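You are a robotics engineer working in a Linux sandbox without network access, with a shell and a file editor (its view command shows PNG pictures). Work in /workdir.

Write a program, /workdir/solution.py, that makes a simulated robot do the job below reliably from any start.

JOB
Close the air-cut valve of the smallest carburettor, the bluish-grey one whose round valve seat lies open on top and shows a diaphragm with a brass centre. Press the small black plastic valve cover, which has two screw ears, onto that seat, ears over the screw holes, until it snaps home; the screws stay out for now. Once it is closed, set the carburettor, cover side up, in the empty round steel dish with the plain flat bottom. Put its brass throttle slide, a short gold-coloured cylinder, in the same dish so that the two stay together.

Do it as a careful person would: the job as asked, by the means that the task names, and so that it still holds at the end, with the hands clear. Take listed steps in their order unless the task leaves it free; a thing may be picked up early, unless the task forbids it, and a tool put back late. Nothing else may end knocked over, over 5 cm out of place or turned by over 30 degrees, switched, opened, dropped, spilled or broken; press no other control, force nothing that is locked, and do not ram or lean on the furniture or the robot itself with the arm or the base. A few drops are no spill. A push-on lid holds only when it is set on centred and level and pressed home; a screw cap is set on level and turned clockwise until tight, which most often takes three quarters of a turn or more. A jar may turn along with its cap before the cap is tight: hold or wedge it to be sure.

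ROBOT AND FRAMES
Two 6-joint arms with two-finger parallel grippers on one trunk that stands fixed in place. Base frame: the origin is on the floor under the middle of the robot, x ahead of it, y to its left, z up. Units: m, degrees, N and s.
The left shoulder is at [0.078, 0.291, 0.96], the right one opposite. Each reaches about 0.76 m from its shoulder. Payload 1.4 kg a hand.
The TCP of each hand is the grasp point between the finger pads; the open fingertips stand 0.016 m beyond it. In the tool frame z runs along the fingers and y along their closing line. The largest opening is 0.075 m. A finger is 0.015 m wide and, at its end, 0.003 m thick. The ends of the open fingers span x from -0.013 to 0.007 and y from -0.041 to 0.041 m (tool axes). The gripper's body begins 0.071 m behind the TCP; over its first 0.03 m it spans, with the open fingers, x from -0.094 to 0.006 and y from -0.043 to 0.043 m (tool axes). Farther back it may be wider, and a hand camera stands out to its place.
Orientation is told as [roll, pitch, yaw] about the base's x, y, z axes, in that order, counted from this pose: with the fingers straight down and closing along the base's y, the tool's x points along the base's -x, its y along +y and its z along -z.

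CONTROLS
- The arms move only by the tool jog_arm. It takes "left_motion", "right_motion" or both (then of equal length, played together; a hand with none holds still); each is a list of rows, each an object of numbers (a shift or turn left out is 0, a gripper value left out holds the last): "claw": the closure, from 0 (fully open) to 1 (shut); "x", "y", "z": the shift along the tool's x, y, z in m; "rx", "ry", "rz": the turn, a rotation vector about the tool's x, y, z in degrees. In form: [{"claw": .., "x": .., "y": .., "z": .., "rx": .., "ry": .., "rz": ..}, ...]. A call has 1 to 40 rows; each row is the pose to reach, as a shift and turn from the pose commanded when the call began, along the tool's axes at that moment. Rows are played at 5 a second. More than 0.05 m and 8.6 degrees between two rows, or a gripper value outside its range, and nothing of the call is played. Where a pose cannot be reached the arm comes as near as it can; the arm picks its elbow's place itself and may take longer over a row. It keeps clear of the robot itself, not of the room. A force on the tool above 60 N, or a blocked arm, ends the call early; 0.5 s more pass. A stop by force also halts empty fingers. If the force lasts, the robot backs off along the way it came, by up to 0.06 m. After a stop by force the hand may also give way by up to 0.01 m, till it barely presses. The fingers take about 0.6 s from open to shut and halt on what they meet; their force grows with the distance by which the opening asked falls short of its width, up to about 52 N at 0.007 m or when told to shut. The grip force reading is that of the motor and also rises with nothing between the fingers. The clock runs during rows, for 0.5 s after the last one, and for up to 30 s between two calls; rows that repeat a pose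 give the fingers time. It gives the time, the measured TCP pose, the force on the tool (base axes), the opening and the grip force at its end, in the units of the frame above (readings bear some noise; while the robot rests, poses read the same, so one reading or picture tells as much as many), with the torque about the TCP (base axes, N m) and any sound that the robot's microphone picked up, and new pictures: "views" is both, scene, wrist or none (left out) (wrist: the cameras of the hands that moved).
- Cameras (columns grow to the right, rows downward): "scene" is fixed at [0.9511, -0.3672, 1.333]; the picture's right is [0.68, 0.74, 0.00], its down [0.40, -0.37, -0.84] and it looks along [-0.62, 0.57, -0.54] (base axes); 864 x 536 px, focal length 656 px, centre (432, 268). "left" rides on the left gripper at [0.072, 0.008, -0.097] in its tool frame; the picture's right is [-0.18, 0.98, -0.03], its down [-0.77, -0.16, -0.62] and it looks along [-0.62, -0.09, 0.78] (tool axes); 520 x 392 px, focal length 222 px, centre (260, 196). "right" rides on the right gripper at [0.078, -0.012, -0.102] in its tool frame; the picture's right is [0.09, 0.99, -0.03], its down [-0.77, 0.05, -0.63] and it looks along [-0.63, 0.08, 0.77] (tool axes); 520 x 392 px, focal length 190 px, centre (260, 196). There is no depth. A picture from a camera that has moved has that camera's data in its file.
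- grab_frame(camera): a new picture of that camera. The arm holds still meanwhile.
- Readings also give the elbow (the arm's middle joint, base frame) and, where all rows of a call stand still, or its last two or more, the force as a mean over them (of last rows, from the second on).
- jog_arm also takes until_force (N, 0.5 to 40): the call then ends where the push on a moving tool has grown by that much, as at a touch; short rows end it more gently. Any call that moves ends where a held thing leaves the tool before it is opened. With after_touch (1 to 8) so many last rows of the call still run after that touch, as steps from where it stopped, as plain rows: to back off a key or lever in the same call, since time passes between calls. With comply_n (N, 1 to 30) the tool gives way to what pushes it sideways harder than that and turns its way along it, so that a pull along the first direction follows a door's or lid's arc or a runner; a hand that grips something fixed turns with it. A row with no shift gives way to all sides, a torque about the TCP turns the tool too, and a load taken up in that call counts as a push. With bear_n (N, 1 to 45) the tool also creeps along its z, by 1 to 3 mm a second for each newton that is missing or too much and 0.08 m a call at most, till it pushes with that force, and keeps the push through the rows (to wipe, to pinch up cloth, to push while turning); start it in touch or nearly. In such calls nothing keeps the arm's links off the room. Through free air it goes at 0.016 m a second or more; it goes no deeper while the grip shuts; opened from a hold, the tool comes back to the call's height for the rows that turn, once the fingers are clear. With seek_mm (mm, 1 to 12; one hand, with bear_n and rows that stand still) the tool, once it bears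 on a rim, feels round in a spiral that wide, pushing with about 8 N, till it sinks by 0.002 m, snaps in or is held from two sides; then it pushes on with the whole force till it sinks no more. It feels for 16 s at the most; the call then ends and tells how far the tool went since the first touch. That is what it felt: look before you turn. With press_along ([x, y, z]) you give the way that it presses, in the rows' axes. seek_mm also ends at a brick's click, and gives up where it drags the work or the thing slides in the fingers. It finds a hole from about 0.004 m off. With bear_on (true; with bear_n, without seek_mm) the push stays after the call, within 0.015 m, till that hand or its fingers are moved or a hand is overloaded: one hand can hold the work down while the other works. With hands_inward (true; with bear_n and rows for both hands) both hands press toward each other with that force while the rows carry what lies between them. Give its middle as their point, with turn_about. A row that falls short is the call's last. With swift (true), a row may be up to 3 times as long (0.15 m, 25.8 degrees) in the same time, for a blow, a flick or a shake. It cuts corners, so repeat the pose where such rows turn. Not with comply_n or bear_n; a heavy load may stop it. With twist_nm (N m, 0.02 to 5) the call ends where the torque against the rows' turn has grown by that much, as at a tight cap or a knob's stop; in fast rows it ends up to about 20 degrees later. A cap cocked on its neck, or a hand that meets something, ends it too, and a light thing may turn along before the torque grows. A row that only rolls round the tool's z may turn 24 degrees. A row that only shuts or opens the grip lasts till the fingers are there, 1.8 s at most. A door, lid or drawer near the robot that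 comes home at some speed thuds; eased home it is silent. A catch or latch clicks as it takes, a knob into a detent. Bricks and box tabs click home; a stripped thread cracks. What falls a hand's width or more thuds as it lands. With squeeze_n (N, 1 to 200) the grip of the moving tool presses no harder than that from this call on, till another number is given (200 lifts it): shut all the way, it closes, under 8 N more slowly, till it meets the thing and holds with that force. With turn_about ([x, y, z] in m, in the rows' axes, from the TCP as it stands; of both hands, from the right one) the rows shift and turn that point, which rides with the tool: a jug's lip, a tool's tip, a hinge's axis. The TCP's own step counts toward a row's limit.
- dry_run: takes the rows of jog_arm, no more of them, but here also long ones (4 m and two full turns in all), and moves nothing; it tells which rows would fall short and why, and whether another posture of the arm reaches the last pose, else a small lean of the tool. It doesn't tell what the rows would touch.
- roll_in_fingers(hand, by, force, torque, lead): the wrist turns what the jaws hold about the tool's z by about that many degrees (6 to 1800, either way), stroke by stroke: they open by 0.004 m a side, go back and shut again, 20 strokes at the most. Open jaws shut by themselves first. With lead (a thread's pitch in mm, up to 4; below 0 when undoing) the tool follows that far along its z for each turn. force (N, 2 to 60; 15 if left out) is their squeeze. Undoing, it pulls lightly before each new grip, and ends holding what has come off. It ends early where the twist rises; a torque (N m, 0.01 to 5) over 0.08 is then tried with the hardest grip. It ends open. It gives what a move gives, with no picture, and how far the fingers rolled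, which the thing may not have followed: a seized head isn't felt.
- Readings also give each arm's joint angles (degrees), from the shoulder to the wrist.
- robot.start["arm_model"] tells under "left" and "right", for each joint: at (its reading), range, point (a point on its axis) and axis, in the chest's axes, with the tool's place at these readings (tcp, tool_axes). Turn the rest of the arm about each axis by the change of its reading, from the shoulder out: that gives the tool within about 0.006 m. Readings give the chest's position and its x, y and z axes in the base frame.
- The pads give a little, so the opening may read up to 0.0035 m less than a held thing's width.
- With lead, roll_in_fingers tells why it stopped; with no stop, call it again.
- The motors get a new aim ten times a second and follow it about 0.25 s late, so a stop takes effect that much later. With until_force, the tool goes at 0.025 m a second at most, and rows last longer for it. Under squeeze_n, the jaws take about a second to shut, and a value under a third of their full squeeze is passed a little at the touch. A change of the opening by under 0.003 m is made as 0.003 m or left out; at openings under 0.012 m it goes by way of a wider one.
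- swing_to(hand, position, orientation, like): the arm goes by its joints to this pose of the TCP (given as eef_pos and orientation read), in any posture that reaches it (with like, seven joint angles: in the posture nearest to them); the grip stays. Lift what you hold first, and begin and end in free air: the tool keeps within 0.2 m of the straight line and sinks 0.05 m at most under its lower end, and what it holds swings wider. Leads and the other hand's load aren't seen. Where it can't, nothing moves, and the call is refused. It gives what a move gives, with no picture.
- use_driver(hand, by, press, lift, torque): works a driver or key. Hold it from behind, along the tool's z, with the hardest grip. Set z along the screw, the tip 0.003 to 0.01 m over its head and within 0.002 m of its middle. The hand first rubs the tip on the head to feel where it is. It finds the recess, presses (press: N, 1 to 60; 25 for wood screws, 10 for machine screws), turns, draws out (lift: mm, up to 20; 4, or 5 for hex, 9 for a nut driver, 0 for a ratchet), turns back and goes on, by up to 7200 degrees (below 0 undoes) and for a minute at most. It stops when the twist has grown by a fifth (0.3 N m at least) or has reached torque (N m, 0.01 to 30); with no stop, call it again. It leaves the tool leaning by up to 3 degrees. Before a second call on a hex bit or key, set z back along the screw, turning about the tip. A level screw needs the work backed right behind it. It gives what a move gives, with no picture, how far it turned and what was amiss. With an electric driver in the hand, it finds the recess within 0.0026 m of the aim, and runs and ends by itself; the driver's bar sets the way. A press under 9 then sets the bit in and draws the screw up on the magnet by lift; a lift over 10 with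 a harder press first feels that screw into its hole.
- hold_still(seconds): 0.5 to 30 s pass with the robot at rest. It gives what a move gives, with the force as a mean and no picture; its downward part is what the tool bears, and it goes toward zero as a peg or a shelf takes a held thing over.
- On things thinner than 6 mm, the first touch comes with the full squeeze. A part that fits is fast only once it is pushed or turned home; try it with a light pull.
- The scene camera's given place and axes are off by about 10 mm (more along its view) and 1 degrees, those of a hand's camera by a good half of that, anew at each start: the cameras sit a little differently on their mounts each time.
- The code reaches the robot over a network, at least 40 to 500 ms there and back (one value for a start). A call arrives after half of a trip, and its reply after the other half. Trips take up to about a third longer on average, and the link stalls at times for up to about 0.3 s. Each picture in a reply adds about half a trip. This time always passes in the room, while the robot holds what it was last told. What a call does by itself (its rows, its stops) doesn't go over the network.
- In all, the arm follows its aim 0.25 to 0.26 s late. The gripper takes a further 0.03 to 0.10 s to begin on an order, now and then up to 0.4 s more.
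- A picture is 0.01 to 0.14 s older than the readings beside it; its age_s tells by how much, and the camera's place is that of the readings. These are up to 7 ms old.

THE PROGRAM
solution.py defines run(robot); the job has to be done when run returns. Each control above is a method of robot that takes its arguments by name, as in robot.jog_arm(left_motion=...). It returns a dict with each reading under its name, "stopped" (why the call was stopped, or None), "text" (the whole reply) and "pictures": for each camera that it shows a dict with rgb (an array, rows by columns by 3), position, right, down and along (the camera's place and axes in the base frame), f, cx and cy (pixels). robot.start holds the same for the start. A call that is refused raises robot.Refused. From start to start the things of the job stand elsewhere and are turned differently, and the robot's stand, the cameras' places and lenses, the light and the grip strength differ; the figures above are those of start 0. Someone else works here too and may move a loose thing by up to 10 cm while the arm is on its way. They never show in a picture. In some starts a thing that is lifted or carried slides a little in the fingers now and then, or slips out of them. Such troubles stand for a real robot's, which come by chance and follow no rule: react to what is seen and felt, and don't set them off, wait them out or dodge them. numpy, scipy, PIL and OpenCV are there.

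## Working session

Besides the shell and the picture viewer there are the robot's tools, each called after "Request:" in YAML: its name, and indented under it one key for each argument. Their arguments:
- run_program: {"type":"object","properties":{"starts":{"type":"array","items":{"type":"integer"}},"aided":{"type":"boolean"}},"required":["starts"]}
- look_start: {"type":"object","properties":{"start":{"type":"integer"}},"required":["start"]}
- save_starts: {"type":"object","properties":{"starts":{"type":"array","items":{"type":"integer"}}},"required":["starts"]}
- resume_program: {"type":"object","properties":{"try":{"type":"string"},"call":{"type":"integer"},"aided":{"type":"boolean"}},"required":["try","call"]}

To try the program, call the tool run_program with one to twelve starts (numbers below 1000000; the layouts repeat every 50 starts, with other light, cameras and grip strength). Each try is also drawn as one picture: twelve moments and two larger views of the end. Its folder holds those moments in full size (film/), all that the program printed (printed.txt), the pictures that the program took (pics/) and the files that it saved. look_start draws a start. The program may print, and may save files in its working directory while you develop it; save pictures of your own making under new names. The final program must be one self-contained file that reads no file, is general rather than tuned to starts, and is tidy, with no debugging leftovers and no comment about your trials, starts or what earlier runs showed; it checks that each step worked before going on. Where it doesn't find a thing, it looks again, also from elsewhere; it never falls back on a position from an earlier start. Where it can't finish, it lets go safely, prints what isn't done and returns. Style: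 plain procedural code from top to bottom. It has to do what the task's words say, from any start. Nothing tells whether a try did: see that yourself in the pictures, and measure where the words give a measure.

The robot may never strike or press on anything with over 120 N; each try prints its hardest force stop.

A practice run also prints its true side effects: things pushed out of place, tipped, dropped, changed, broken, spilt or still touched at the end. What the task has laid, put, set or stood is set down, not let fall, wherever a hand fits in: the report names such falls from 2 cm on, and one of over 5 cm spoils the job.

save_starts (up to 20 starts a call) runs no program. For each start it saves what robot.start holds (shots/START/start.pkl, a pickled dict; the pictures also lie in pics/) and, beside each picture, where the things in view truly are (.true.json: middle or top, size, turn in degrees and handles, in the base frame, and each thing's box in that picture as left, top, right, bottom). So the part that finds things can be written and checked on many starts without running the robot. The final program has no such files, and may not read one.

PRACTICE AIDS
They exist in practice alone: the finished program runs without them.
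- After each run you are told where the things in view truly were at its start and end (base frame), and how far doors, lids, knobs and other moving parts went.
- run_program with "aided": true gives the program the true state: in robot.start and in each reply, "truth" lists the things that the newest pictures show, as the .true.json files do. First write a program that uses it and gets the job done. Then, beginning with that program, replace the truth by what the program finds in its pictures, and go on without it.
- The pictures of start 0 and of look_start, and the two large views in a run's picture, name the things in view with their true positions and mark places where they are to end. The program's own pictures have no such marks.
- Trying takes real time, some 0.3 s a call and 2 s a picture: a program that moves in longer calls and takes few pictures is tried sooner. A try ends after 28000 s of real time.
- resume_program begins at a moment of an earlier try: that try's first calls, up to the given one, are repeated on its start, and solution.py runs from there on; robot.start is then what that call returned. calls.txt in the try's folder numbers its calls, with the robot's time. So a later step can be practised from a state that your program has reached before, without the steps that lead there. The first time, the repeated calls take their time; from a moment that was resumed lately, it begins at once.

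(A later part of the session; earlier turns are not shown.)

View /workdir/tmp/c.png

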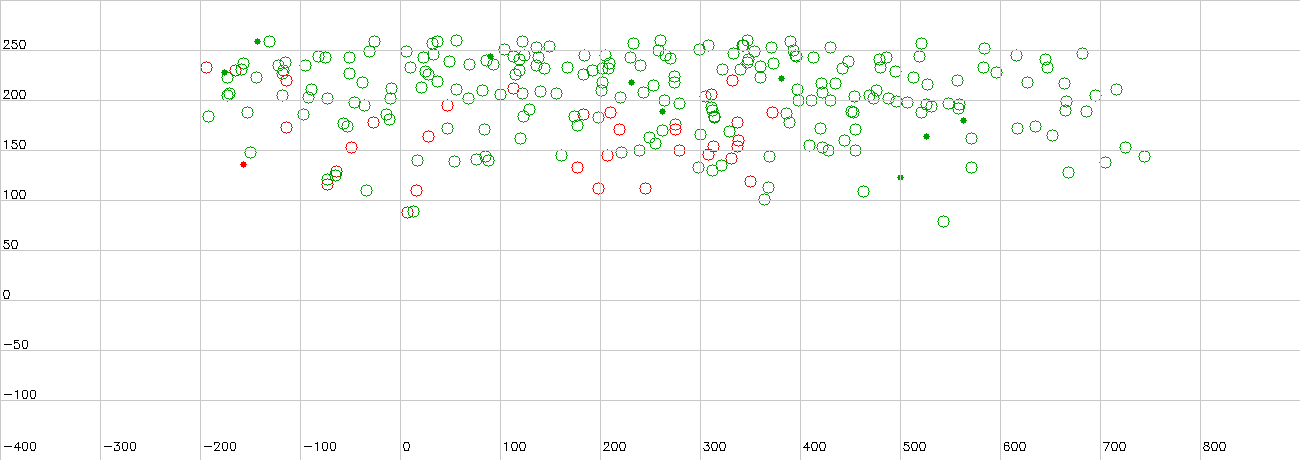

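```bash
cd /workdir && ls && wc src/*.py && cat b.sh && cat src/a_geometry.py src/b_cameras.py
```

```text
__pycache__
b.sh
dev
pics
runs
shots
solution.py
src
start0
tmp
  164   827  6031 src/a_geometry.py
  234  1304 11173 src/b_cameras.py
  156   858  6814 src/c_motion.py
  285  1929 14570 src/d_finding.py
  182   963  8207 src/e_looking.py
  162  1000  8132 src/f_planning.py
  172   919  7190 src/g_handling.py
   67   247  2210 src/z_run.py
 1422  8047 64327 total
#!/bin/sh
cat /workdir/src/[a-y]*.py "${1:-/workdir/src/z_run.py}" /workdir/dev/tail.py > /workdir/solution.py && python -m py_compile /workdir/solution.py
"""Close the small carburettor's air-cut valve, then put it and its throttle slide in the dish.

Lengths are in mm and angles in degrees. A pose is a 4 x 4 matrix (or a stack of them) in the
bench frame: the base frame raised to the bench top. A place is (x, y, yaw) on the bench.
"""
from itertools import product
from types import SimpleNamespace as Record

import cv2
import numpy as np
from scipy import sparse
from scipy.spatial.transform import Rotation


# ---------------------------------------------------------------- poses and arm kinematics

X, Y, Z = 0, 1, 2
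UPPER_ARM, FOREARM, WRIST, ELBOW_KINK = 264.0, 252.24, 74.0, 13.76
JOINT_LOW = np.array([-140, -88, 4, -88, -88, -118])
JOINT_HIGH = np.array([140, 118, 161, 88, 88, 118])


def shift(x, y, z):
    offset = np.stack(np.broadcast_arrays(x, y, z), -1)
    pose = np.zeros(offset.shape[:-1] + (4, 4)) + np.eye(4)
    pose[..., :3, 3] = offset
    return pose


def turn(axis, degrees):
    angle = np.radians(degrees)
    pose = np.zeros(angle.shape + (4, 4)) + np.eye(4)
    i, j = (axis + 1) % 3, (axis + 2) % 3
    pose[..., i, i] = pose[..., j, j] = np.cos(angle)
    pose[..., j, i], pose[..., i, j] = np.sin(angle), -np.sin(angle)
    return pose


def from_vector(vector):
    """The pose for a shift and a rotation vector, given as six numbers."""
    pose = shift(*np.moveaxis(vector[..., :3], -1, 0))
    pose[..., :3, :3] = Rotation.from_rotvec(vector[..., 3:], degrees=True).as_matrix()
    return pose


def to_vector(pose):
    rotation = Rotation.from_matrix(pose[..., :3, :3]).as_rotvec(degrees=True)
    return np.concatenate([pose[..., :3, 3], rotation], -1)


def invert(pose):
    return np.linalg.inv(pose)


def apply(pose, points):
    return points @ np.swapaxes(pose[..., :3, :3], -1, -2) + pose[..., None, :3, 3]


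def pose_of(place, height=0.0):
    place = np.asarray(place, float)
    return shift(place[..., 0], place[..., 1], height) @ turn(Z, place[..., 2])


def place_of(pose):
    return np.array([pose[X, 3], pose[Y, 3], np.degrees(np.arctan2(pose[Y, 0], pose[X, 0]))])


def raised(pose, height):
    return shift(0, 0, height) @ pose


def wrap(degrees):
    return (degrees + 180) % 360 - 180


def length(vector):
    return np.linalg.norm(vector, axis=-1)


def apart(first, second):
    """The level distance between places or points."""
    return length(np.subtract(first, second)[..., :2])


def link_poses(side, joints):
    """Shoulder, elbow, wrist and tool in the base frame; side is 1 (left) or -1 (right)."""
    q = np.moveaxis(joints, -1, 0)
    shoulder = shift(60, 300 * side, 960) @ turn(Z, q[0]) @ shift(20, 0, 0)
    elbow = shoulder @ turn(Y, q[1]) @ shift(0, 0, UPPER_ARM)
    wrist = elbow @ turn(Y, q[2]) @ shift(0, 0, FOREARM)
    tool = (wrist @ turn(Y, q[3] + ELBOW_KINK) @ shift(0, 0, WRIST)
            @ turn(X, q[4]) @ turn(Z, q[5]) @ shift(44, 0, 166.3))
    return shoulder, elbow, wrist, tool


def forward(side, joints):
    return link_poses(side, joints)[-1]


def inverse(side, pose):
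    """Joint angles for a tool pose in the base frame; beyond reach the arm stretches toward it."""
    axes = np.moveaxis(pose[..., :3, :], (-1, -2), (0, 1))
    x, y, z = axes[3] - 166.3 * axes[Z] - 44 * axes[X]
    x, y, z = x - 60, y - 300 * side, z - 960
    swing = np.arctan2(y, x)
    outward = axes[:, X] * np.cos(swing) + axes[:, Y] * np.sin(swing)
    sideways = axes[:, Y] * np.cos(swing) - axes[:, X] * np.sin(swing)
    pitch = np.arctan2(outward[Z], axes[Z, Z]) % (2 * np.pi)
    out, up = np.hypot(x, y) - 20 - WRIST * np.sin(pitch), z - WRIST * np.cos(pitch)
    cosine = (out ** 2 + up ** 2 - UPPER_ARM ** 2 - FOREARM ** 2) / (2 * UPPER_ARM * FOREARM)
    elbow = np.arccos(np.clip(cosine, -1, 0.985))
    shoulder = np.arctan2(out, up) - np.arctan2(FOREARM * np.sin(elbow),
                                                UPPER_ARM + FOREARM * np.cos(elbow))
    return np.degrees(np.stack([swing, shoulder, elbow,
                                pitch - shoulder - elbow - np.radians(ELBOW_KINK),
                                -np.arcsin(np.clip(sideways[Z], -1, 1)),
                                np.arctan2(sideways[X], sideways[Y])], -1))


def levers(side, joints, point):
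    """Torque (N m) on each joint for one newton that pulls a tool-frame point down."""
    nudged = joints[..., None, :] + 0.01 * np.eye(7, 6)
    height = forward(side, nudged)[..., Z, :] @ [*point, 1]
    return (height[..., 6:] - height[..., :6]) / np.radians(10)


def joint_margin(joints):
    """How far a posture stays from the joints' ends and from a stretched elbow."""
    room = np.minimum(joints - JOINT_LOW - [0, 0, 8, 0, 0, 0], JOINT_HIGH - joints)
    return room.min(-1)


# ---------------------------------------------------------------- shapes

def box(xs, ys, zs):
    return np.array(list(product(xs, ys, zs)), float)


def disc(x, y, radius, *heights):
    angle = np.radians(np.arange(0, 360, 10))
    return np.array([(x + radius * np.cos(a), y + radius * np.sin(a), z)
                     for a in angle for z in heights])


def finger(sign, width, part=slice(0, 3)):
    """Corners of a finger in the tool frame, from its tip to its root."""
    sections = [((-6, 7), (0, 2.5), [16]), ((-25, 7), (0, 7), [-4]), ((-80, 7), (0, 25), [-62])]
    corners = np.vstack([box(*section) for section in sections[part]])
    return (corners + [0, width / 2, 0]) * [1, sign, 1]


def hand_parts(width):
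    half = max(48, width / 2 + 27)
    return [finger(1, width), finger(-1, width), box((-95, 7), (-half, half), (-125, -60))]


def arm_parts(arm):
    """Generous hulls round an arm's links and hand."""
    *joints, tool = raised(np.array(link_poses(arm.side, arm.joints)), -ROUGH_BENCH)
    shoulder, elbow, wrist = apply(np.array(joints), box((-55, 55), (-50, 50), (-45, 45)))
    hand = apply(tool, np.vstack([box((-110, 110), (-70, 70), (-60, -150)), box([0], (-50, 50), [30])]))
    return [np.vstack(ends) for ends in ((shoulder, elbow), (elbow, wrist), (wrist, hand))]


# ---------------------------------------------------------------- pictures

def project(view, points):
    """Pixel coordinates of bench-frame points."""
    local = (points - view.pose[:3, 3]) @ view.pose[:3, :3]
    return view.centre + view.focal * local[..., :2] / np.maximum(local[..., 2:], 1)


def paint(canvas, corners, value):
    """Fill the convex hull of some (column, row) points."""
    hull = cv2.convexHull(np.round(np.clip(corners, -9000, 9000) * 16).astype(np.int32))
    cv2.fillConvexPoly(canvas, hull, value, shift=4)


def level_grid(middle, half, step, height=0.0):
    """Points on a level plane; x runs along the rows and y down the columns."""
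    counts = np.round(np.divide(half, (step, step)))
    x, y = np.meshgrid(*(np.arange(-n, n + 1) * step + at for n, at in zip(counts, middle)))
    return np.dstack([x, y, np.full(x.shape, height)])


def sample(view, image, grid):
    return cv2.remap(image, project(view, grid).astype(np.float32), None, cv2.INTER_LINEAR)


def blur(image, sigma):
    return cv2.GaussianBlur(image, (0, 0), sigma)


def camera_pose(picture):
    pose = shift(*np.multiply(picture['position'], 1000))
    axes = np.stack([picture['right'], picture['down'], picture['along']], 1)
    pose[:3, :3] = Rotation.from_matrix(axes).as_matrix()
    return pose


def make_view(picture, arm=None):
    """A picture's channels: warmth is red over blue, tone is low only for what is dark and cold."""
    rgb = np.asarray(picture['rgb'], np.float32)
    grey = np.log(rgb.mean(2) + 20)
    smooth = blur(rgb, 0.7) + 12
    warmth = np.log(smooth[..., 0] / smooth[..., 2])
    warmth = np.clip(warmth - np.percentile(warmth[grey <= np.percentile(grey, 12)], 35), -0.05, 0.4)
    view = Record(arm=arm, grey=grey, warmth=warmth, tone=grey + 2 * warmth - 5, free=np.ones_like(grey),
                  edges=np.minimum(5 * np.hypot(*np.gradient(blur(grey, 0.7))), 0.5),
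                  focal=picture['f'], centre=np.array([picture['cx'], picture['cy']]) - 0.5,
                  given=raised(camera_pose(picture), -ROUGH_BENCH), doubt=np.repeat([14, 0.8], 3),
                  slip=np.zeros(6), tips=[])
    if arm:
        view.joints, view.width, view.doubt = arm.joints, arm.width, np.repeat([0.5, 0.13], 3)
        view.pose = arm.mount
        blank_out(view, hand_parts(arm.width))
    return view


def blank_out(view, parts):
    for part in parts:
        paint(view.free, project(view, part), 0)
    view.free = cv2.erode(view.free, np.ones((3, 3)))


def best(finds):
    """Of some tuples, the one that begins with the highest score."""
    return max(finds, key=lambda find: find[0])


def peak(scores):
    """Value and position (last axis first, between the samples) of an array's highest point."""
    index = np.array(np.unravel_index(scores.argmax(), scores.shape))
    position = index.astype(float)
    for axis, step in enumerate(np.eye(scores.ndim, dtype=int)):
        if 0 < index[axis] < scores.shape[axis] - 1:
            before, at, after = (scores[tuple(index + k * step)] for k in (-1, 0, 1))
            position[axis] += (after - before) / (4 * at - 2 * before - 2 * after + 1e-9)
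    return scores.max(), position[::-1]


def find_fingertips(view):
    """Note where the two fingertips show, as pairs of a tool-frame point and its pixel."""
    in_tool = Record(pose=view.arm.mount, centre=view.centre, focal=view.focal)
    half, reach, fine = 14, 26, 8
    for sign in (1, -1):
        tip = np.array([7, sign * view.width / 2, 16])
        pixel = project(in_tool, tip)
        canvas = np.ones((fine * (2 * half + 1),) * 2, np.float32)
        corners = project(in_tool, finger(sign, view.width, slice(0, 2)))
        paint(canvas, (corners - pixel + half + 0.5) * fine - 0.5, 0)
        template = cv2.resize(canvas, None, fx=1 / fine, fy=1 / fine, interpolation=cv2.INTER_AREA)
        near = cv2.dilate(1 - np.round(template), np.ones((9, 9)))
        patch = cv2.getRectSubPix(view.grey, (2 * (half + reach) + 1,) * 2, pixel)
        scores = cv2.matchTemplate(patch, blur(template, 0.7), cv2.TM_CCOEFF_NORMED, mask=near)
        score, position = peak(np.nan_to_num(scores, posinf=0))
        if score > 0.85:
            view.tips.append((tip, pixel + position - reach))


# ---------------------------------------------------------------- self-calibration

ROUGH_BENCH = 780
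USUAL_SAG = np.array([0, 0.07, 0.03, 0.3, 0.43, 0])
PLAY = np.array([0.14, 0.1, 0.1, 0.1, 0.07, 0])
ERROR_DOUBT = np.tile([0.7, 0.7, 0.7, 3.5, 3.5, 3.5,      # the joints' zeros
                       4, 4, 10, 0.6, 0.6, 0.6,           # the camera on its bracket
                       12, 12, 15, 0.6, 1.2, 0.3,         # the arm's base against the bench
                       0.01, 0.05, 0.05, 0.1, 0.1, 0.01,  # sag, degrees per N m
                       0.2, 0.4, 0.2, 0.1, 0.1, 0.05], 2)  # the joints' scales, per cent


def find_marks(view):
    """Spots in the bench top's mottling: their sight lines, places on the bench and descriptors."""
    eye, along = view.pose[:3, 3], view.pose[:3, 2]
    middle = eye + along * min(eye[Z] / max(-along[Z], 0.1), 250 if view.arm else 1500)
    half = 320 if view.arm else 520
    layers = np.dstack([view.grey, view.warmth, view.free])
    grey, warmth, free = cv2.split(sample(view, layers, level_grid(middle, half, 1)))
    detail = np.clip(128 + 560 * (blur(grey, 0.8) - blur(grey, 12)), 0, 255).astype(np.uint8)
    usable = cv2.erode(np.uint8((blur(warmth, 2) > 0.12) & (free > 0.99)), np.ones((13, 13)))
    spots, looks = cv2.SIFT_create(contrastThreshold=0.02).detectAndCompute(detail, usable)
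    best = np.argsort([-spot.response for spot in spots])[:1800 if view.arm else 4000]
    view.marks = np.array([spots[i].pt for i in best]).reshape(-1, 2) - 0.25 - half + middle[:2]
    view.looks = looks[best] if len(best) else None
    pixels = project(view, np.pad(view.marks, ((0, 0), (0, 1))))
    view.rays = np.c_[(pixels - view.centre) / view.focal, np.ones(len(pixels))]


def link_marks(job, view):
    """Pair the newest view's marks with those of the earlier views that overlap it most."""
    def squares(other):
        return {tuple(square) for square in other.marks // 25}

    newest, covered = len(job.views) - 1, squares(view)
    overlap = [len(covered & squares(other)) for other in job.views[:-1]]
    for index in np.argsort(overlap)[-6:]:
        other = job.views[index]
        if overlap[index] < 8:
            continue
        twins = cv2.BFMatcher().knnMatch(view.looks, other.looks, k=2)
        pairs = np.array([(a.queryIdx, a.trainIdx) for a, b in twins
                          if a.distance < 0.78 * b.distance
                          and length(view.marks[a.queryIdx] - other.marks[a.trainIdx]) < 120])
        if len(pairs) < 15:
            continue
        _, agree = cv2.findHomography(view.marks[pairs[:, 0]], other.marks[pairs[:, 1]],
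                                      cv2.RANSAC, 1.5)
        pairs = job.random.permutation(pairs[agree[:, 0] > 0])[:70]
        if len(pairs) >= 15:
            job.links += [(newest, index, *view.rays[a], *other.rays[b]) for a, b in pairs]


def joint_errors(arm, joints):
    """What the true joint angles have beyond the readings: zero, scale, sag and play."""
    weight = 12 * levers(arm.side, joints, (-30, 0, -100))
    return (arm.zero + arm.scale * (joints - [0, 35, 60, 55, 0, 0])
            + arm.sag * weight + PLAY * np.tanh(weight / 0.05))


def true_pose(arm, joints):
    return arm.base @ forward(arm.side, joints + joint_errors(arm, joints))


def adopt(job, errors):
    """Put a set of the arms' and hand cameras' errors into effect; gives all views' poses."""
    job.errors = errors
    for arm, (zero, mount, base, sag, scale) in zip(job.arms, errors.reshape(2, 5, 6)):
        arm.zero, arm.sag, arm.scale = zero, sag + USUAL_SAG, scale / 100
        arm.mount = arm.given_mount @ from_vector(mount)
        arm.base = shift(450, 0, 100) @ from_vector(base) @ shift(-450, 0, -100 - ROUGH_BENCH)
        views = [view for view in job.views if view.arm is arm]
        joints = np.reshape([view.joints for view in views], (-1, 6))
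        for view, pose in zip(views, true_pose(arm, joints) @ arm.mount):
            view.given = pose
    poses = np.array([view.given for view in job.views])
    poses = poses @ from_vector(np.array([view.slip for view in job.views]))
    for view, pose in zip(job.views, poses):
        view.pose = pose
    return poses


def calibrate(job, rounds):
    """Adjust the errors and every view's own small slip till marks and fingertips agree."""
    links = np.reshape(job.links, (-1, 8))
    ends = links[:, :2].astype(int).T
    tips = [(view, *seen) for view in job.views for seen in view.tips]
    count = len(job.errors)
    doubt = np.concatenate([ERROR_DOUBT] + [view.doubt for view in job.views])

    def landing(poses, end):
        pose = poses[ends[end]]
        ray = np.einsum('nij,nj->ni', pose[:, :3, :3], links[:, 2 + 3 * end:5 + 3 * end])
        ray *= pose[:, Z, 3:] / np.maximum(-ray[:, 2:], 0.05)
        return pose[:, :2, 3] + ray[:, :2], np.minimum(length(ray), 400)[:, None]

    def gap(first, second):
        return ((first[0] - second[0]) * 1000 / (first[1] + second[1])).ravel()

    def tip_gap():
        return np.ravel([project(Record(**{**vars(view), 'pose': view.arm.mount}), tip) - pixel
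                         for view, tip, pixel in tips]) / 0.4

    for remaining in reversed(range(rounds)):
        errors, columns, nudge = job.errors, [], 1e-4
        for change in np.vstack([np.eye(count) * nudge, np.zeros(count)]):
            poses = adopt(job, errors + change)
            landed = landing(poses, 0), landing(poses, 1)
            columns.append(np.r_[gap(*landed), tip_gap()])
        misfit = columns.pop()
        rows = np.arange(2 * len(links))
        by_slip = sparse.csr_matrix((len(misfit), 6 * len(poses)))
        for axis, end in product(range(6), range(2)):
            moved = list(landed)
            moved[end] = landing(poses @ from_vector(np.eye(6)[axis] * nudge), end)
            where = rows, np.repeat(6 * ends[end] + axis, 2)
            by_slip += sparse.csr_matrix((gap(*moved) - misfit[rows], where), by_slip.shape)
        slopes = sparse.hstack([sparse.csr_matrix((columns - misfit).T), by_slip]).tocsr() / nudge
        tolerance = 1.5 * 1.5 ** remaining
        weight = np.repeat(1 / (1 + (length(misfit.reshape(-1, 2)) / tolerance) ** 2), 2)
        values = np.concatenate([errors] + [view.slip for view in job.views])
        normal = (slopes.T @ sparse.diags(weight) @ slopes).toarray() + np.diag(doubt ** -2)
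        values -= np.linalg.solve(normal, slopes.T @ (weight * misfit) + values / doubt ** 2)
        for view, slip in zip(job.views, values[count:].reshape(-1, 6)):
            view.slip = slip
        adopt(job, values[:count])


def add_view(job, picture, arm=None):
    view = make_view(picture, arm)
    job.views.append(view)
    adopt(job, job.errors)
    blank_out(view, [part for other in job.arms if not arm for part in arm_parts(other)])
    find_marks(view)
    link_marks(job, view)
    return view
```

```bash
cd /workdir && cat src/c_motion.py src/d_finding.py
```

```text
# ---------------------------------------------------------------- moving the arms

DEAD_BAND = np.array([0.34, 0.7, 0.2, 0.25, 0.36, 0.33])
STIFFNESS = np.radians([75, 75, 75, 12, 12, 12])
TRAVEL_HEIGHT = 80
OPEN = 75
TIP = (0, 0, 16)


class Trouble(Exception):
    """A step didn't go as planned; the work has to be looked at afresh."""


def read_pose(reply, name):
    pose = shift(*np.multiply(reply[name + '_eef_pos'], 1000))
    pose[:3, :3] = Rotation.from_euler('xyz', reply[name + '_orientation'], degrees=True).as_matrix()
    return pose @ turn(Y, 180)


def read(job, reply):
    for arm in job.arms:
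        joints = inverse(arm.side, read_pose(reply, arm.name))
        joints[0] = np.clip(arm.joints[0], joints[0] - PLAY[0], joints[0] + PLAY[0])
        arm.joints, arm.width = joints, reply[arm.name + '_gripper_width'] * 1000
    for line in reply['text'].splitlines():
        if line.startswith('heard') and ('snap' in line or 'pop' in line):
            job.snapped = line.rfind('snap') > line.rfind('pop')


def tool_pose(arm):
    return arm.trim @ true_pose(arm, arm.joints)


def joints_for(arm, pose):
    """The readings at which the tool truly has this pose, as far as the joints' ranges allow."""
    true = inverse(arm.side, invert(arm.trim @ arm.base) @ pose)
    readings = true - joint_errors(arm, true - joint_errors(arm, true))
    return np.clip(readings, JOINT_LOW + 1, JOINT_HIGH - 1)


def command(job, arm, postures):
    """Play a series of commanded postures as rows of jog_arm."""
    for first in range(0, len(postures), 40):
        batch = np.clip(postures[first:first + 40], JOINT_LOW, JOINT_HIGH)
        steps = to_vector(invert(forward(arm.side, arm.command)) @ forward(arm.side, batch))
        steps[:, :3] /= 1000
        rows = [dict(zip(('x', 'y', 'z', 'rx', 'ry', 'rz'), step)) for step in steps.tolist()]
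        reply = job.robot.jog_arm(**{arm.name + '_motion': rows})
        read(job, reply)
        arm.command = batch[-1]
        if reply['stopped'] or 'out of reach' in reply['text']:
            arm.command = arm.aim = arm.joints
            raise Trouble(reply['stopped'] or 'a pose was out of reach')


def follow(job, arm, path, pace, press=0.0):
    """Go along a path of readings at pace mm a row, at its end pressing down with some newtons.

    The joints are springs with friction, so each is led by its dead band and held against its load.
    """
    path = np.vstack([arm.aim, path])
    poses = forward(arm.side, path)
    steps = to_vector(invert(poses[:-1]) @ poses[1:])
    way = np.r_[0, np.cumsum(np.maximum(length(steps[:, :3]), 4.5 * length(steps[:, 3:])) + 1e-6)]
    count = int(way[-1] / pace) + 3
    speed = np.minimum(np.minimum(np.arange(1, count + 1), np.arange(count, 0, -1)), 3)
    shares = np.cumsum(np.r_[speed, 0]) / speed.sum()
    postures = np.stack([np.interp(shares * way[-1], way, joint) for joint in path.T], 1)
    for posture, step in zip(postures, np.diff(postures, axis=0, prepend=path[:1])):
        arm.lead = np.clip(arm.lead + step / 0.1, -1, 1)
        posture += arm.lead * DEAD_BAND
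    postures += (press * shares[:, None] - arm.load) * levers(arm.side, postures, TIP) / STIFFNESS
    lead_in = np.linspace(arm.command, postures[0], 2 + int(abs(postures[0] - arm.command).sum() / 4))
    command(job, arm, np.vstack([lead_in[1:-1], postures]))
    arm.aim = path[-1]


def move(job, arm, pose, pace=8, press=0.0):
    """Go to a pose in a straight line."""
    start = arm.trim @ true_pose(arm, arm.aim)
    line = start @ from_vector(np.linspace(0, to_vector(invert(start) @ pose), 16)[1:])
    follow(job, arm, joints_for(arm, line), pace, press)


def offset(pose, wanted):
    """How the fingertips stand off from a wanted pose, a degree of turn counting as half a mm."""
    turned = to_vector(invert(wanted) @ pose)[..., 3:]
    return np.concatenate([(pose - wanted)[..., :3, :] @ [*TIP, 1], turned / 2], -1)


def settle(job, arm, pose, tolerance):
    """Creep onto a pose in free air, sparing the shoulder, which sticks the most."""
    ease = np.array([1, 0.25, 0.6, 1, 0.5, 1])
    pose = arm.trim @ true_pose(arm, joints_for(arm, pose))
    for attempt in range(14 if tolerance < 2 else 4):
        error = offset(tool_pose(arm), pose)
        if length(error) < tolerance * 1.07 ** attempt:
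            break
        nudged = arm.trim @ true_pose(arm, arm.joints + np.diag(ease) / 100)
        slopes = (offset(nudged, pose) - error) * 100
        step = -ease * np.linalg.solve(slopes @ slopes.T + 0.1 * np.eye(6), slopes @ error)
        if arm.load:
            give = np.sum(levers(arm.side, arm.joints, TIP) ** 2 / STIFFNESS) * np.radians(1000)
            excess = error[Z] - np.clip(error[Z], -2, 2)
            arm.load = np.clip(arm.load - 0.6 * excess / give, 2.3, 5)
        arm.aim, arm.lead = arm.joints, np.zeros(6)
        follow(job, arm, arm.joints + step, 4)


def set_fingers(job, arm, width, **options):
    rows = [{'claw': float(np.clip(1 - width / OPEN, 0, 1))}]
    read(job, job.robot.jog_arm(**{arm.name + '_motion': rows}, **options))


def hand_points(width):
    """Points on the fingers, the gripper's body and the camera with its stalk, in the tool frame."""
    points = [[TIP], box((-95, -45, 7), (-46, 0, 46), (-70, -95)), box((-75, -13), (-30, 30), [-170]),
              apply(shift(85, 0, -120) @ turn(Y, -38), box(*[(-16, 0, 16)] * 3)),
              box((10, 30, 50), [0], [-112])]
    for sign in (1, -1):
        tip, middle, root = finger(sign, width).reshape(3, 4, 3)
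        points += [*np.linspace(tip, middle, 4)[:-1], *np.linspace(middle, root, 9)]
    return np.vstack(points)


def travel(job, arm, pose):
    """Take the empty hand to a pose by its joints, over the top of everything on the bench."""
    goal = joints_for(arm, pose)
    path = np.linspace(arm.joints, goal, 30)
    for _ in range(30):
        low = apply(true_pose(arm, path), hand_points(arm.width))[..., Z].min(1) < TRAVEL_HEIGHT
        path[low, 1] -= 1
    follow(job, arm, np.vstack([path, goal]), 28)


def park(job, arm):
    """Take a hand up and out to its own side, where its commanded pose is also set afresh."""
    if arm.parked:
        return
    rest = np.array([40.0 * arm.side, 0, 72, 84, 0, 0])
    travel(job, arm, true_pose(arm, rest))
    pose = forward(arm.side, rest) @ turn(Y, 180)
    read(job, job.robot.swing_to(
        hand=arm.name, position=(pose[:3, 3] / 1000).tolist(), like=[-40, 0, 0, 86, 84, 90, 0],
        orientation=Rotation.from_matrix(pose[:3, :3]).as_euler('xyz', degrees=True).tolist()))
    arm.command, arm.aim, arm.parked = rest, rest, True


def call_up(job, arm):
    """Leave the bench to one arm."""
    for other in job.arms:
        if other is not arm:
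            park(job, other)
    arm.parked = False


# ---------------------------------------------------------------- the things, and finding them

SEAT = np.array([16.4, -34.4])
EARS = np.array([(13.4, -10.3), (-13.4, 10.3)])
LOBE = np.array([0, 17.5])
COVER_HOME = shift(*SEAT, 46)
DISH_FLOOR = 14


def pattern(channel, margin, *patches, striped=False, within=('bench', 'dish')):
    """What a thing looks like in a channel: (corners, shade) patches, on shade 1 within a margin.

    A patch with no shade is left out of account.
    """
    return Record(channel=channel, margin=margin, patches=patches, striped=striped, within=within)


COVER_PARTS = [disc(0, 0, 13.5, 0, 4.5), disc(0, 0, 8, 0, 9), disc(*LOBE, 5, 0, 5),
               *(disc(*ear, 5, 0, 4) for ear in EARS)]
CARB_PARTS = [np.vstack([box((-21, 21), [24], (1, 42)), box((-18, 18), [46], (4, 39))]),
              box((-25, 25), (9, 27), (0, 44)), box((-34.5, -30), (-24, 8), (2, 40)),
              apply(turn(Y, 90), disc(-20.5, -8, 16.5, -22, 33)),
              apply(turn(X, 90), disc(0, 20.5, 13, 15, 49)), box((25, 35), (10, 14), (40, 44)),
              disc(*SEAT, 13.3, 33, 47), disc(*SEAT + EARS[0], 4.4, 38, 47)]
SLIDE_PART = apply(turn(Y, 90), disc(-8.5, 0, 8.5, -18.5, 18.5))
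FITTINGS = [(disc(-18.2, -19.2, 7, 45), 0.25), (disc(-8.6, -11.4, 5, 46), 0.3),
            (disc(-1.2, -2.4, 7, 48.5), 0.3), (disc(-18.2, -19.2, 4.8, 45), 0.7),
            (disc(-18.2, -19.2, 2.2, 45), 0), (disc(-8.6, -11.4, 2.8, 46), 0.75),
            (disc(-1.2, -2.4, 4.5, 48.5), 0.8)]
OPEN_SEAT = [*((disc(*SEAT + ear, 4.4, 46.7), 0.55) for ear in EARS),
             *((disc(*SEAT + ear, 2, 46.7), 0) for ear in EARS), (disc(*SEAT, 13.3, 46.7), 0.55),
             (disc(*SEAT, 11.3, 46.7), 0.2), (disc(*SEAT, 6, 46.7), 1)]
CLOSED_SEAT = [(apply(COVER_HOME, part), 0) for part in COVER_PARTS]
CARB_OUTLINE = [pattern('tone', 12, *((part, 0) for part in CARB_PARTS), within=['bench']),
                pattern('edges', 12, *((part, 2) for part in CARB_PARTS), within=['dish'])]
CARB_OPEN = [*CARB_OUTLINE, pattern('tone', 0, *FITTINGS, *OPEN_SEAT)]
CARB_CLOSED = [*CARB_OUTLINE, pattern('tone', 0, *FITTINGS, *CLOSED_SEAT)]
COVER_LOOKS = [pattern('tone', 4, *((part, 0) for part in COVER_PARTS),
                       *((disc(*ear, 1.8, 2), 0.5) for ear in EARS))]
DISH_LOOKS = [pattern('warmth', 14, (disc(0, 0, 74, 42), 0)),
              pattern('edges', 7, (disc(0, 0, 76, 42), 2), (disc(0, 0, 71, 42), 1),
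                      (disc(0, 0, 66, 42), None))]
SLIDE_LOOKS = [pattern('grey', 22, (SLIDE_PART, 2), striped=True, within=['bench']),
               pattern('edges', 22, (SLIDE_PART, 2), within=['bench']),
               pattern('warmth', 6, (SLIDE_PART, 2), within=['dish'])]
PAD_SKIN = 2.2
CHART_STEP = 4
CHART = level_grid((500, 0), (440, 1100), CHART_STEP)
FROM_SHOULDER = length(abs(CHART) - (60, 300, 0))


def hand_pose(x, y, z, heading, lean, back=0.0):
    """Tool pose with the fingertips' middle some way behind a point; leaning points them ahead."""
    return (shift(x, y, z + PAD_SKIN) @ turn(Z, heading) @ shift(-back, 0, 0)
            @ turn(Y, 180 - lean) @ shift(0, 0, -TIP[Z]))


def grip(pose, width, opening, cost=0.0, slack=6, presses=False):
    """A way to hold a thing: the tool's pose in its frame and the width that the fingers meet."""
    return Record(pose=pose, width=width, opening=opening, cost=cost, slack=slack, presses=presses)


def finger_span(lean, height):
    """How far a finger reaches behind and ahead of its tip's middle, up to a height above that."""
    lean = np.radians(lean)
    behind = 7 * np.cos(lean) + (height + 7 * np.sin(lean)) * max(np.tan(lean), 0)
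    ahead = 6 * np.cos(lean) + (height - 6 * np.sin(lean)) * max(np.tan(np.pi / 4 - lean), 0)
    return behind, ahead


def carb_grips():
    """Behind the flange, which holds best, by the float bowl, or across the throat."""
    grips = []
    for lean in (37, 45, 52):
        grips.append(grip(hand_pose(-26.5, -8, 14, 0, lean, finger_span(lean, 30)[1]), 34, 52))
    for lean, height in ((15, 16), (25, 16), (35, 16), (45, 18), (52, 20), (58, 25)):
        pose = hand_pose(0, 18, height, -90, lean, finger_span(lean, 26)[1])
        grips.append(grip(pose, 49, OPEN, 0.6 + abs(lean - 35) / 60))
    for lean in (0, 10, 20):
        pose = hand_pose(0, 18, 16, 90, lean, -finger_span(lean, 26)[0])
        grips.append(grip(pose, 49, OPEN, 1))
    for lean, heading in product((0, 15, 30, 43, 52), (90, -90)):
        pose = hand_pose(-0.5, 0, 18, heading, lean, lean / 10)
        grips.append(grip(pose, 66, OPEN, 1 + (lean > 50)))
    return grips


def carb_handles():
    """Holds that reach farther, but serve only to drag it: the seat's wall, the bowl's end."""
    return ([grip(hand_pose(*SEAT, 44, heading, lean, -5), 33, 56, abs(lean - 45) / 30, slack=14)
             for heading, lean in product(range(85, 196, 10), (45, 52, 58, 63))]
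            + [grip(hand_pose(0, 34, 25, heading, 58), 43, 70, abs(heading + 90) / 20, slack=14)
               for heading in (-104, -90, -76)]
            + [grip(hand_pose(-29, -8, 25, heading, 58), 34, 52, abs(heading) / 20)
               for heading in (-8, 0, 8)])


def low_pose(heading, lean, height):
    """Tool pose over a low thing's middle, with the fingers' lowest corner at a height."""
    back = np.interp(lean, (0, 10, 20, 30), (0, -1.5, -3.5, -4.5))
    return hand_pose(0, 0, height + 7 * abs(np.sin(np.radians(lean))), heading, lean, back)


def cover_grips():
    """By the rim between the ears; only a fairly upright hand can press it home."""
    grips = []
    for skew, heading, lean in product((-12, 0, 12), (116, 296), (0, 10, 20, 30)):
        grips.append(grip(low_pose(heading + skew, lean, 0.4), 24.5, 41,
                          abs(skew) / 30 + (lean / 20) ** 2, slack=2, presses=True))
    for skew, heading, lean in product((-20, 0, 20), (116, 296), (0, 15, 30, 39, 46, 52)):
        grips.append(grip(low_pose(heading + skew, lean, 0.5), 25, 41, abs(skew) / 30 + lean / 100))
    return grips


def slide_grips():
    """Across it, also somewhat askew, or by its ends."""
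    ways = (0, 16, 34, 0), (-22, 16, 38, 3), (22, 16, 38, 3), (90, 36, 52, 0.5)
    return [grip(low_pose(heading + flip, lean, 3), width, opening, cost + lean / 100)
            for (heading, width, opening, cost), flip, lean
            in product(ways, (0, 180), (0, 12, 24, 34, 43, 52))]


def make_things():
    """Size is the radius, level the height of what shows best, sure the score of a clear sighting."""
    things = [
        Record(name='dish', size=75, level=42, symmetry=1, grain=1.0, sure=0.53,
               guises=[DISH_LOOKS], parts=[disc(0, 0, 75, 0, 42)]),
        Record(name='carburettor', size=60, level=46, symmetry=360, grain=0.5, sure=0.62, weight=3,
               guises=[CARB_OPEN, CARB_CLOSED], parts=CARB_PARTS, grips=carb_grips()),
        Record(name='valve cover', size=23, level=3, symmetry=360, grain=0.3, sure=0.85, weight=0,
               guises=[COVER_LOOKS], parts=COVER_PARTS, grips=cover_grips()),
        Record(name='throttle slide', size=21, level=8.5, symmetry=180, grain=0.35, sure=0.6,
               weight=0, guises=[SLIDE_LOOKS], parts=[SLIDE_PART], grips=slide_grips())]
    for thing in things:
        thing.looks, thing.place, thing.known, thing.doubted = thing.guises[0], None, False, np.inf
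    return things


def footing(job, thing, place):
    """The height of what a thing rests on at a place: the bench, the dish's floor or the seat."""
    if thing is job.cover and job.carb.place is not None:
        seat = (resting(job, job.carb) @ COVER_HOME)[:3, 3]
        if length(place[:2] - seat[:2]) < 14:
            return seat[Z]
    if thing is job.dish or job.dish.place is None or length(place[:2] - job.dish.place[:2]) > 62:
        return 0
    return DISH_FLOOR


def resting(job, thing):
    return pose_of(thing.place, footing(job, thing, thing.place))


def sharpness(view, grid):
    """How well a view shows level points: best from near and from straight above."""
    sight = view.pose[:3, 3] - grid
    steepness = np.maximum(sight[..., Z], 0) / length(sight)
    return sample(view, view.free, grid) * (view.focal / length(sight)) ** 2 * steepness ** 3


def chart(views, channel, level):
    """A channel averaged over some views, as a map of the bench."""
    grid = CHART + [0, 0, level]
    weights = [sharpness(view, grid) for view in views]
    maps = [sample(view, blur(getattr(view, channel), 1), grid) for view in views]
    return np.sum(np.multiply(weights, maps), 0) / (np.sum(weights, 0) + 1e-3)


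def sketch(view, look, pose, grid, step):
    """A pattern as a view would show it on a level grid, and where it counts."""
    eye, level = view.pose[:3, 3], grid[0, 0, Z]
    shades, counts = np.full(grid.shape[:2], 100, np.uint8), np.zeros(grid.shape[:2], np.uint8)
    for corners, shade in look.patches:
        sight = apply(pose, corners) - eye
        spots = eye + sight * (level - eye[Z]) / np.minimum(sight[:, Z:], -1) - grid[0, 0]
        paint(counts, spots[:, :2] / step, 2 if shade is None else 1)
        if shade is not None:
            paint(shades, spots[:, :2] / step, 100 * shade)
    distance = cv2.distanceTransform(np.uint8(counts == 0), cv2.DIST_L2, 3)
    counts = (distance <= look.margin / step) & (counts < 2)
    haze = 0.7 * length(eye - pose[:3, 3]) / view.focal / step
    return blur(np.float32(shades), max(haze, 0.7)), np.float32(counts)


def likeness(image, free, shades, counts):
    """Correlation of a sketch with the free part of an image, for every shift of the sketch."""
    def total(layer, kernel):
        return cv2.matchTemplate(layer * free, kernel, cv2.TM_CCORR)

    shades = (shades - np.average(shades, weights=counts + 1e-9)) * counts
    area = total(free, counts) + 1
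    mean = total(image, counts) / area
    spread = np.abs(total(image ** 2, counts) - area * mean ** 2) + counts.sum() * 0.04 ** 2
    return ((total(image, shades) - mean * total(free, shades))
            / np.sqrt(spread * np.sum(shades ** 2) + 1))


def stripes(image, yaw, step):
    """How strongly an image is striped along a direction."""
    down, right = np.gradient(image, step)
    slope = (right + 1j * down) * np.exp(-1j * np.radians(yaw))
    return blur(np.float32(np.tanh(20 * (abs(slope.imag) - abs(slope.real)))), 1.5 / step)


def match(views, thing, guess, reach, turns, step, height=0.0):
    """The score and place at which a thing best fits the three best views, near a guess."""
    looks = [look for look in thing.looks if ('dish' if height else 'bench') in look.within]
    inner = level_grid(guess, thing.size + looks[0].margin + 3, step, thing.level + height)
    border = round(reach / step)
    outer = level_grid(guess, (len(inner) // 2 + border) * step, step, thing.level + height)
    core = level_grid(guess, thing.size, thing.size / 3, thing.level + height)
    weights = np.array([np.sqrt(sharpness(view, core)).mean() + 1e-6 for view in views])
    weights[np.argsort(-weights)[3:]] = 0
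    scores = 0
    for (view, weight), look in product(zip(views, weights / weights.sum()), looks):
        if weight > 0:
            pixels = step * view.focal / length(view.pose[:3, 3] - core[3, 3])
            image = sample(view, blur(getattr(view, look.channel), 0.4 * pixels), outer)
            free = np.floor(sample(view, view.free, outer))
            scores += weight / len(looks) * np.array([
                likeness(stripes(image, yaw, step) if look.striped else image, free,
                         *sketch(view, look, pose_of((*guess[:2], yaw), height), inner, step))
                for yaw in guess[2] + turns])
    score, (x, y, index) = peak(scores)
    return score, np.add(guess, [(x - border) * step, (y - border) * step,
                                 np.interp(index, range(len(turns)), turns)])


def refine(views, thing, guess, height=0.0):
    """The score and exact place of a thing that lies within some mm and degrees of a guess."""
    for reach, turns, step in (7, np.arange(-16, 17, 4), 2), (2, np.arange(-4, 5, 2), 1):
        score, guess = match(views, thing, guess, reach, turns[abs(turns) < thing.symmetry],
                             step * thing.grain, height)
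    return score, guess


def recognise(job, views, thing, spot):
    """The score and place of a thing that may lie near a spot, turned any way.

    The dish is searched as a whole, and its reflections are allowed for in the score.
    """
    height = footing(job, thing, spot)
    reach, stride, step, allowance = 14 + thing.size / 4, 12, 4 * thing.grain, 1
    if height == DISH_FLOOR:
        spot = (*job.dish.place[:2], spot[2])
        reach, stride, step, allowance = 70 - 0.6 * thing.size, 8, 3 * thing.grain, 1.25
    _, place = match(views, thing, spot, reach, np.arange(0, thing.symmetry, stride), step, height)
    score, place = refine(views, thing, place, height)
    return score * allowance, place


def search(job, views, thing):
    """The places on the bench that look most like a thing, the best first."""
    promise = (chart(views, 'edges', thing.level) if thing is not job.dish
               else (0.4 - chart(views, 'warmth', thing.level)) * job.bench)
    scale = 0.45 * thing.size / CHART_STEP
    promise = (blur(promise, scale) - blur(promise, 2 * scale)) * job.bench
    for other in others(job, thing):
        if other.size > thing.size and other is not job.dish:
            promise[length(CHART[..., :2] - other.place[:2]) < 0.6 * other.size] = 0
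    finds = []
    for _ in range(4 if thing.size > 50 else 8):
        spot = CHART.reshape(-1, 3)[promise.argmax()]
        promise[length(CHART - spot) < 1.5 * thing.size] = 0
        finds.append(recognise(job, views, thing, spot))
    return [place for _, place in sorted(finds, key=lambda find: -find[0])]


def others(job, *things):
    return [other for other in job.things
            if other.place is not None and not any(other is thing for thing in things)]


def map_bench(job):
    """Note where the bench lies within reach, and how far each spot is from its edge."""
    warm = np.uint8(chart(job.views, 'warmth', 0) > 0.25)
    warm = cv2.morphologyEx(warm, cv2.MORPH_OPEN, np.ones((13, 13))) * (FROM_SHOULDER < 900)
    if not warm.any():
        raise Trouble('the bench is not to be seen')
    bench = np.zeros(warm.shape, np.uint8)
    paint(bench, np.argwhere(warm)[:, ::-1], 1)
    job.bench = (bench > 0) & (FROM_SHOULDER < 780)
    job.from_edge = cv2.distanceTransform(bench, cv2.DIST_L2, 5) * CHART_STEP
```

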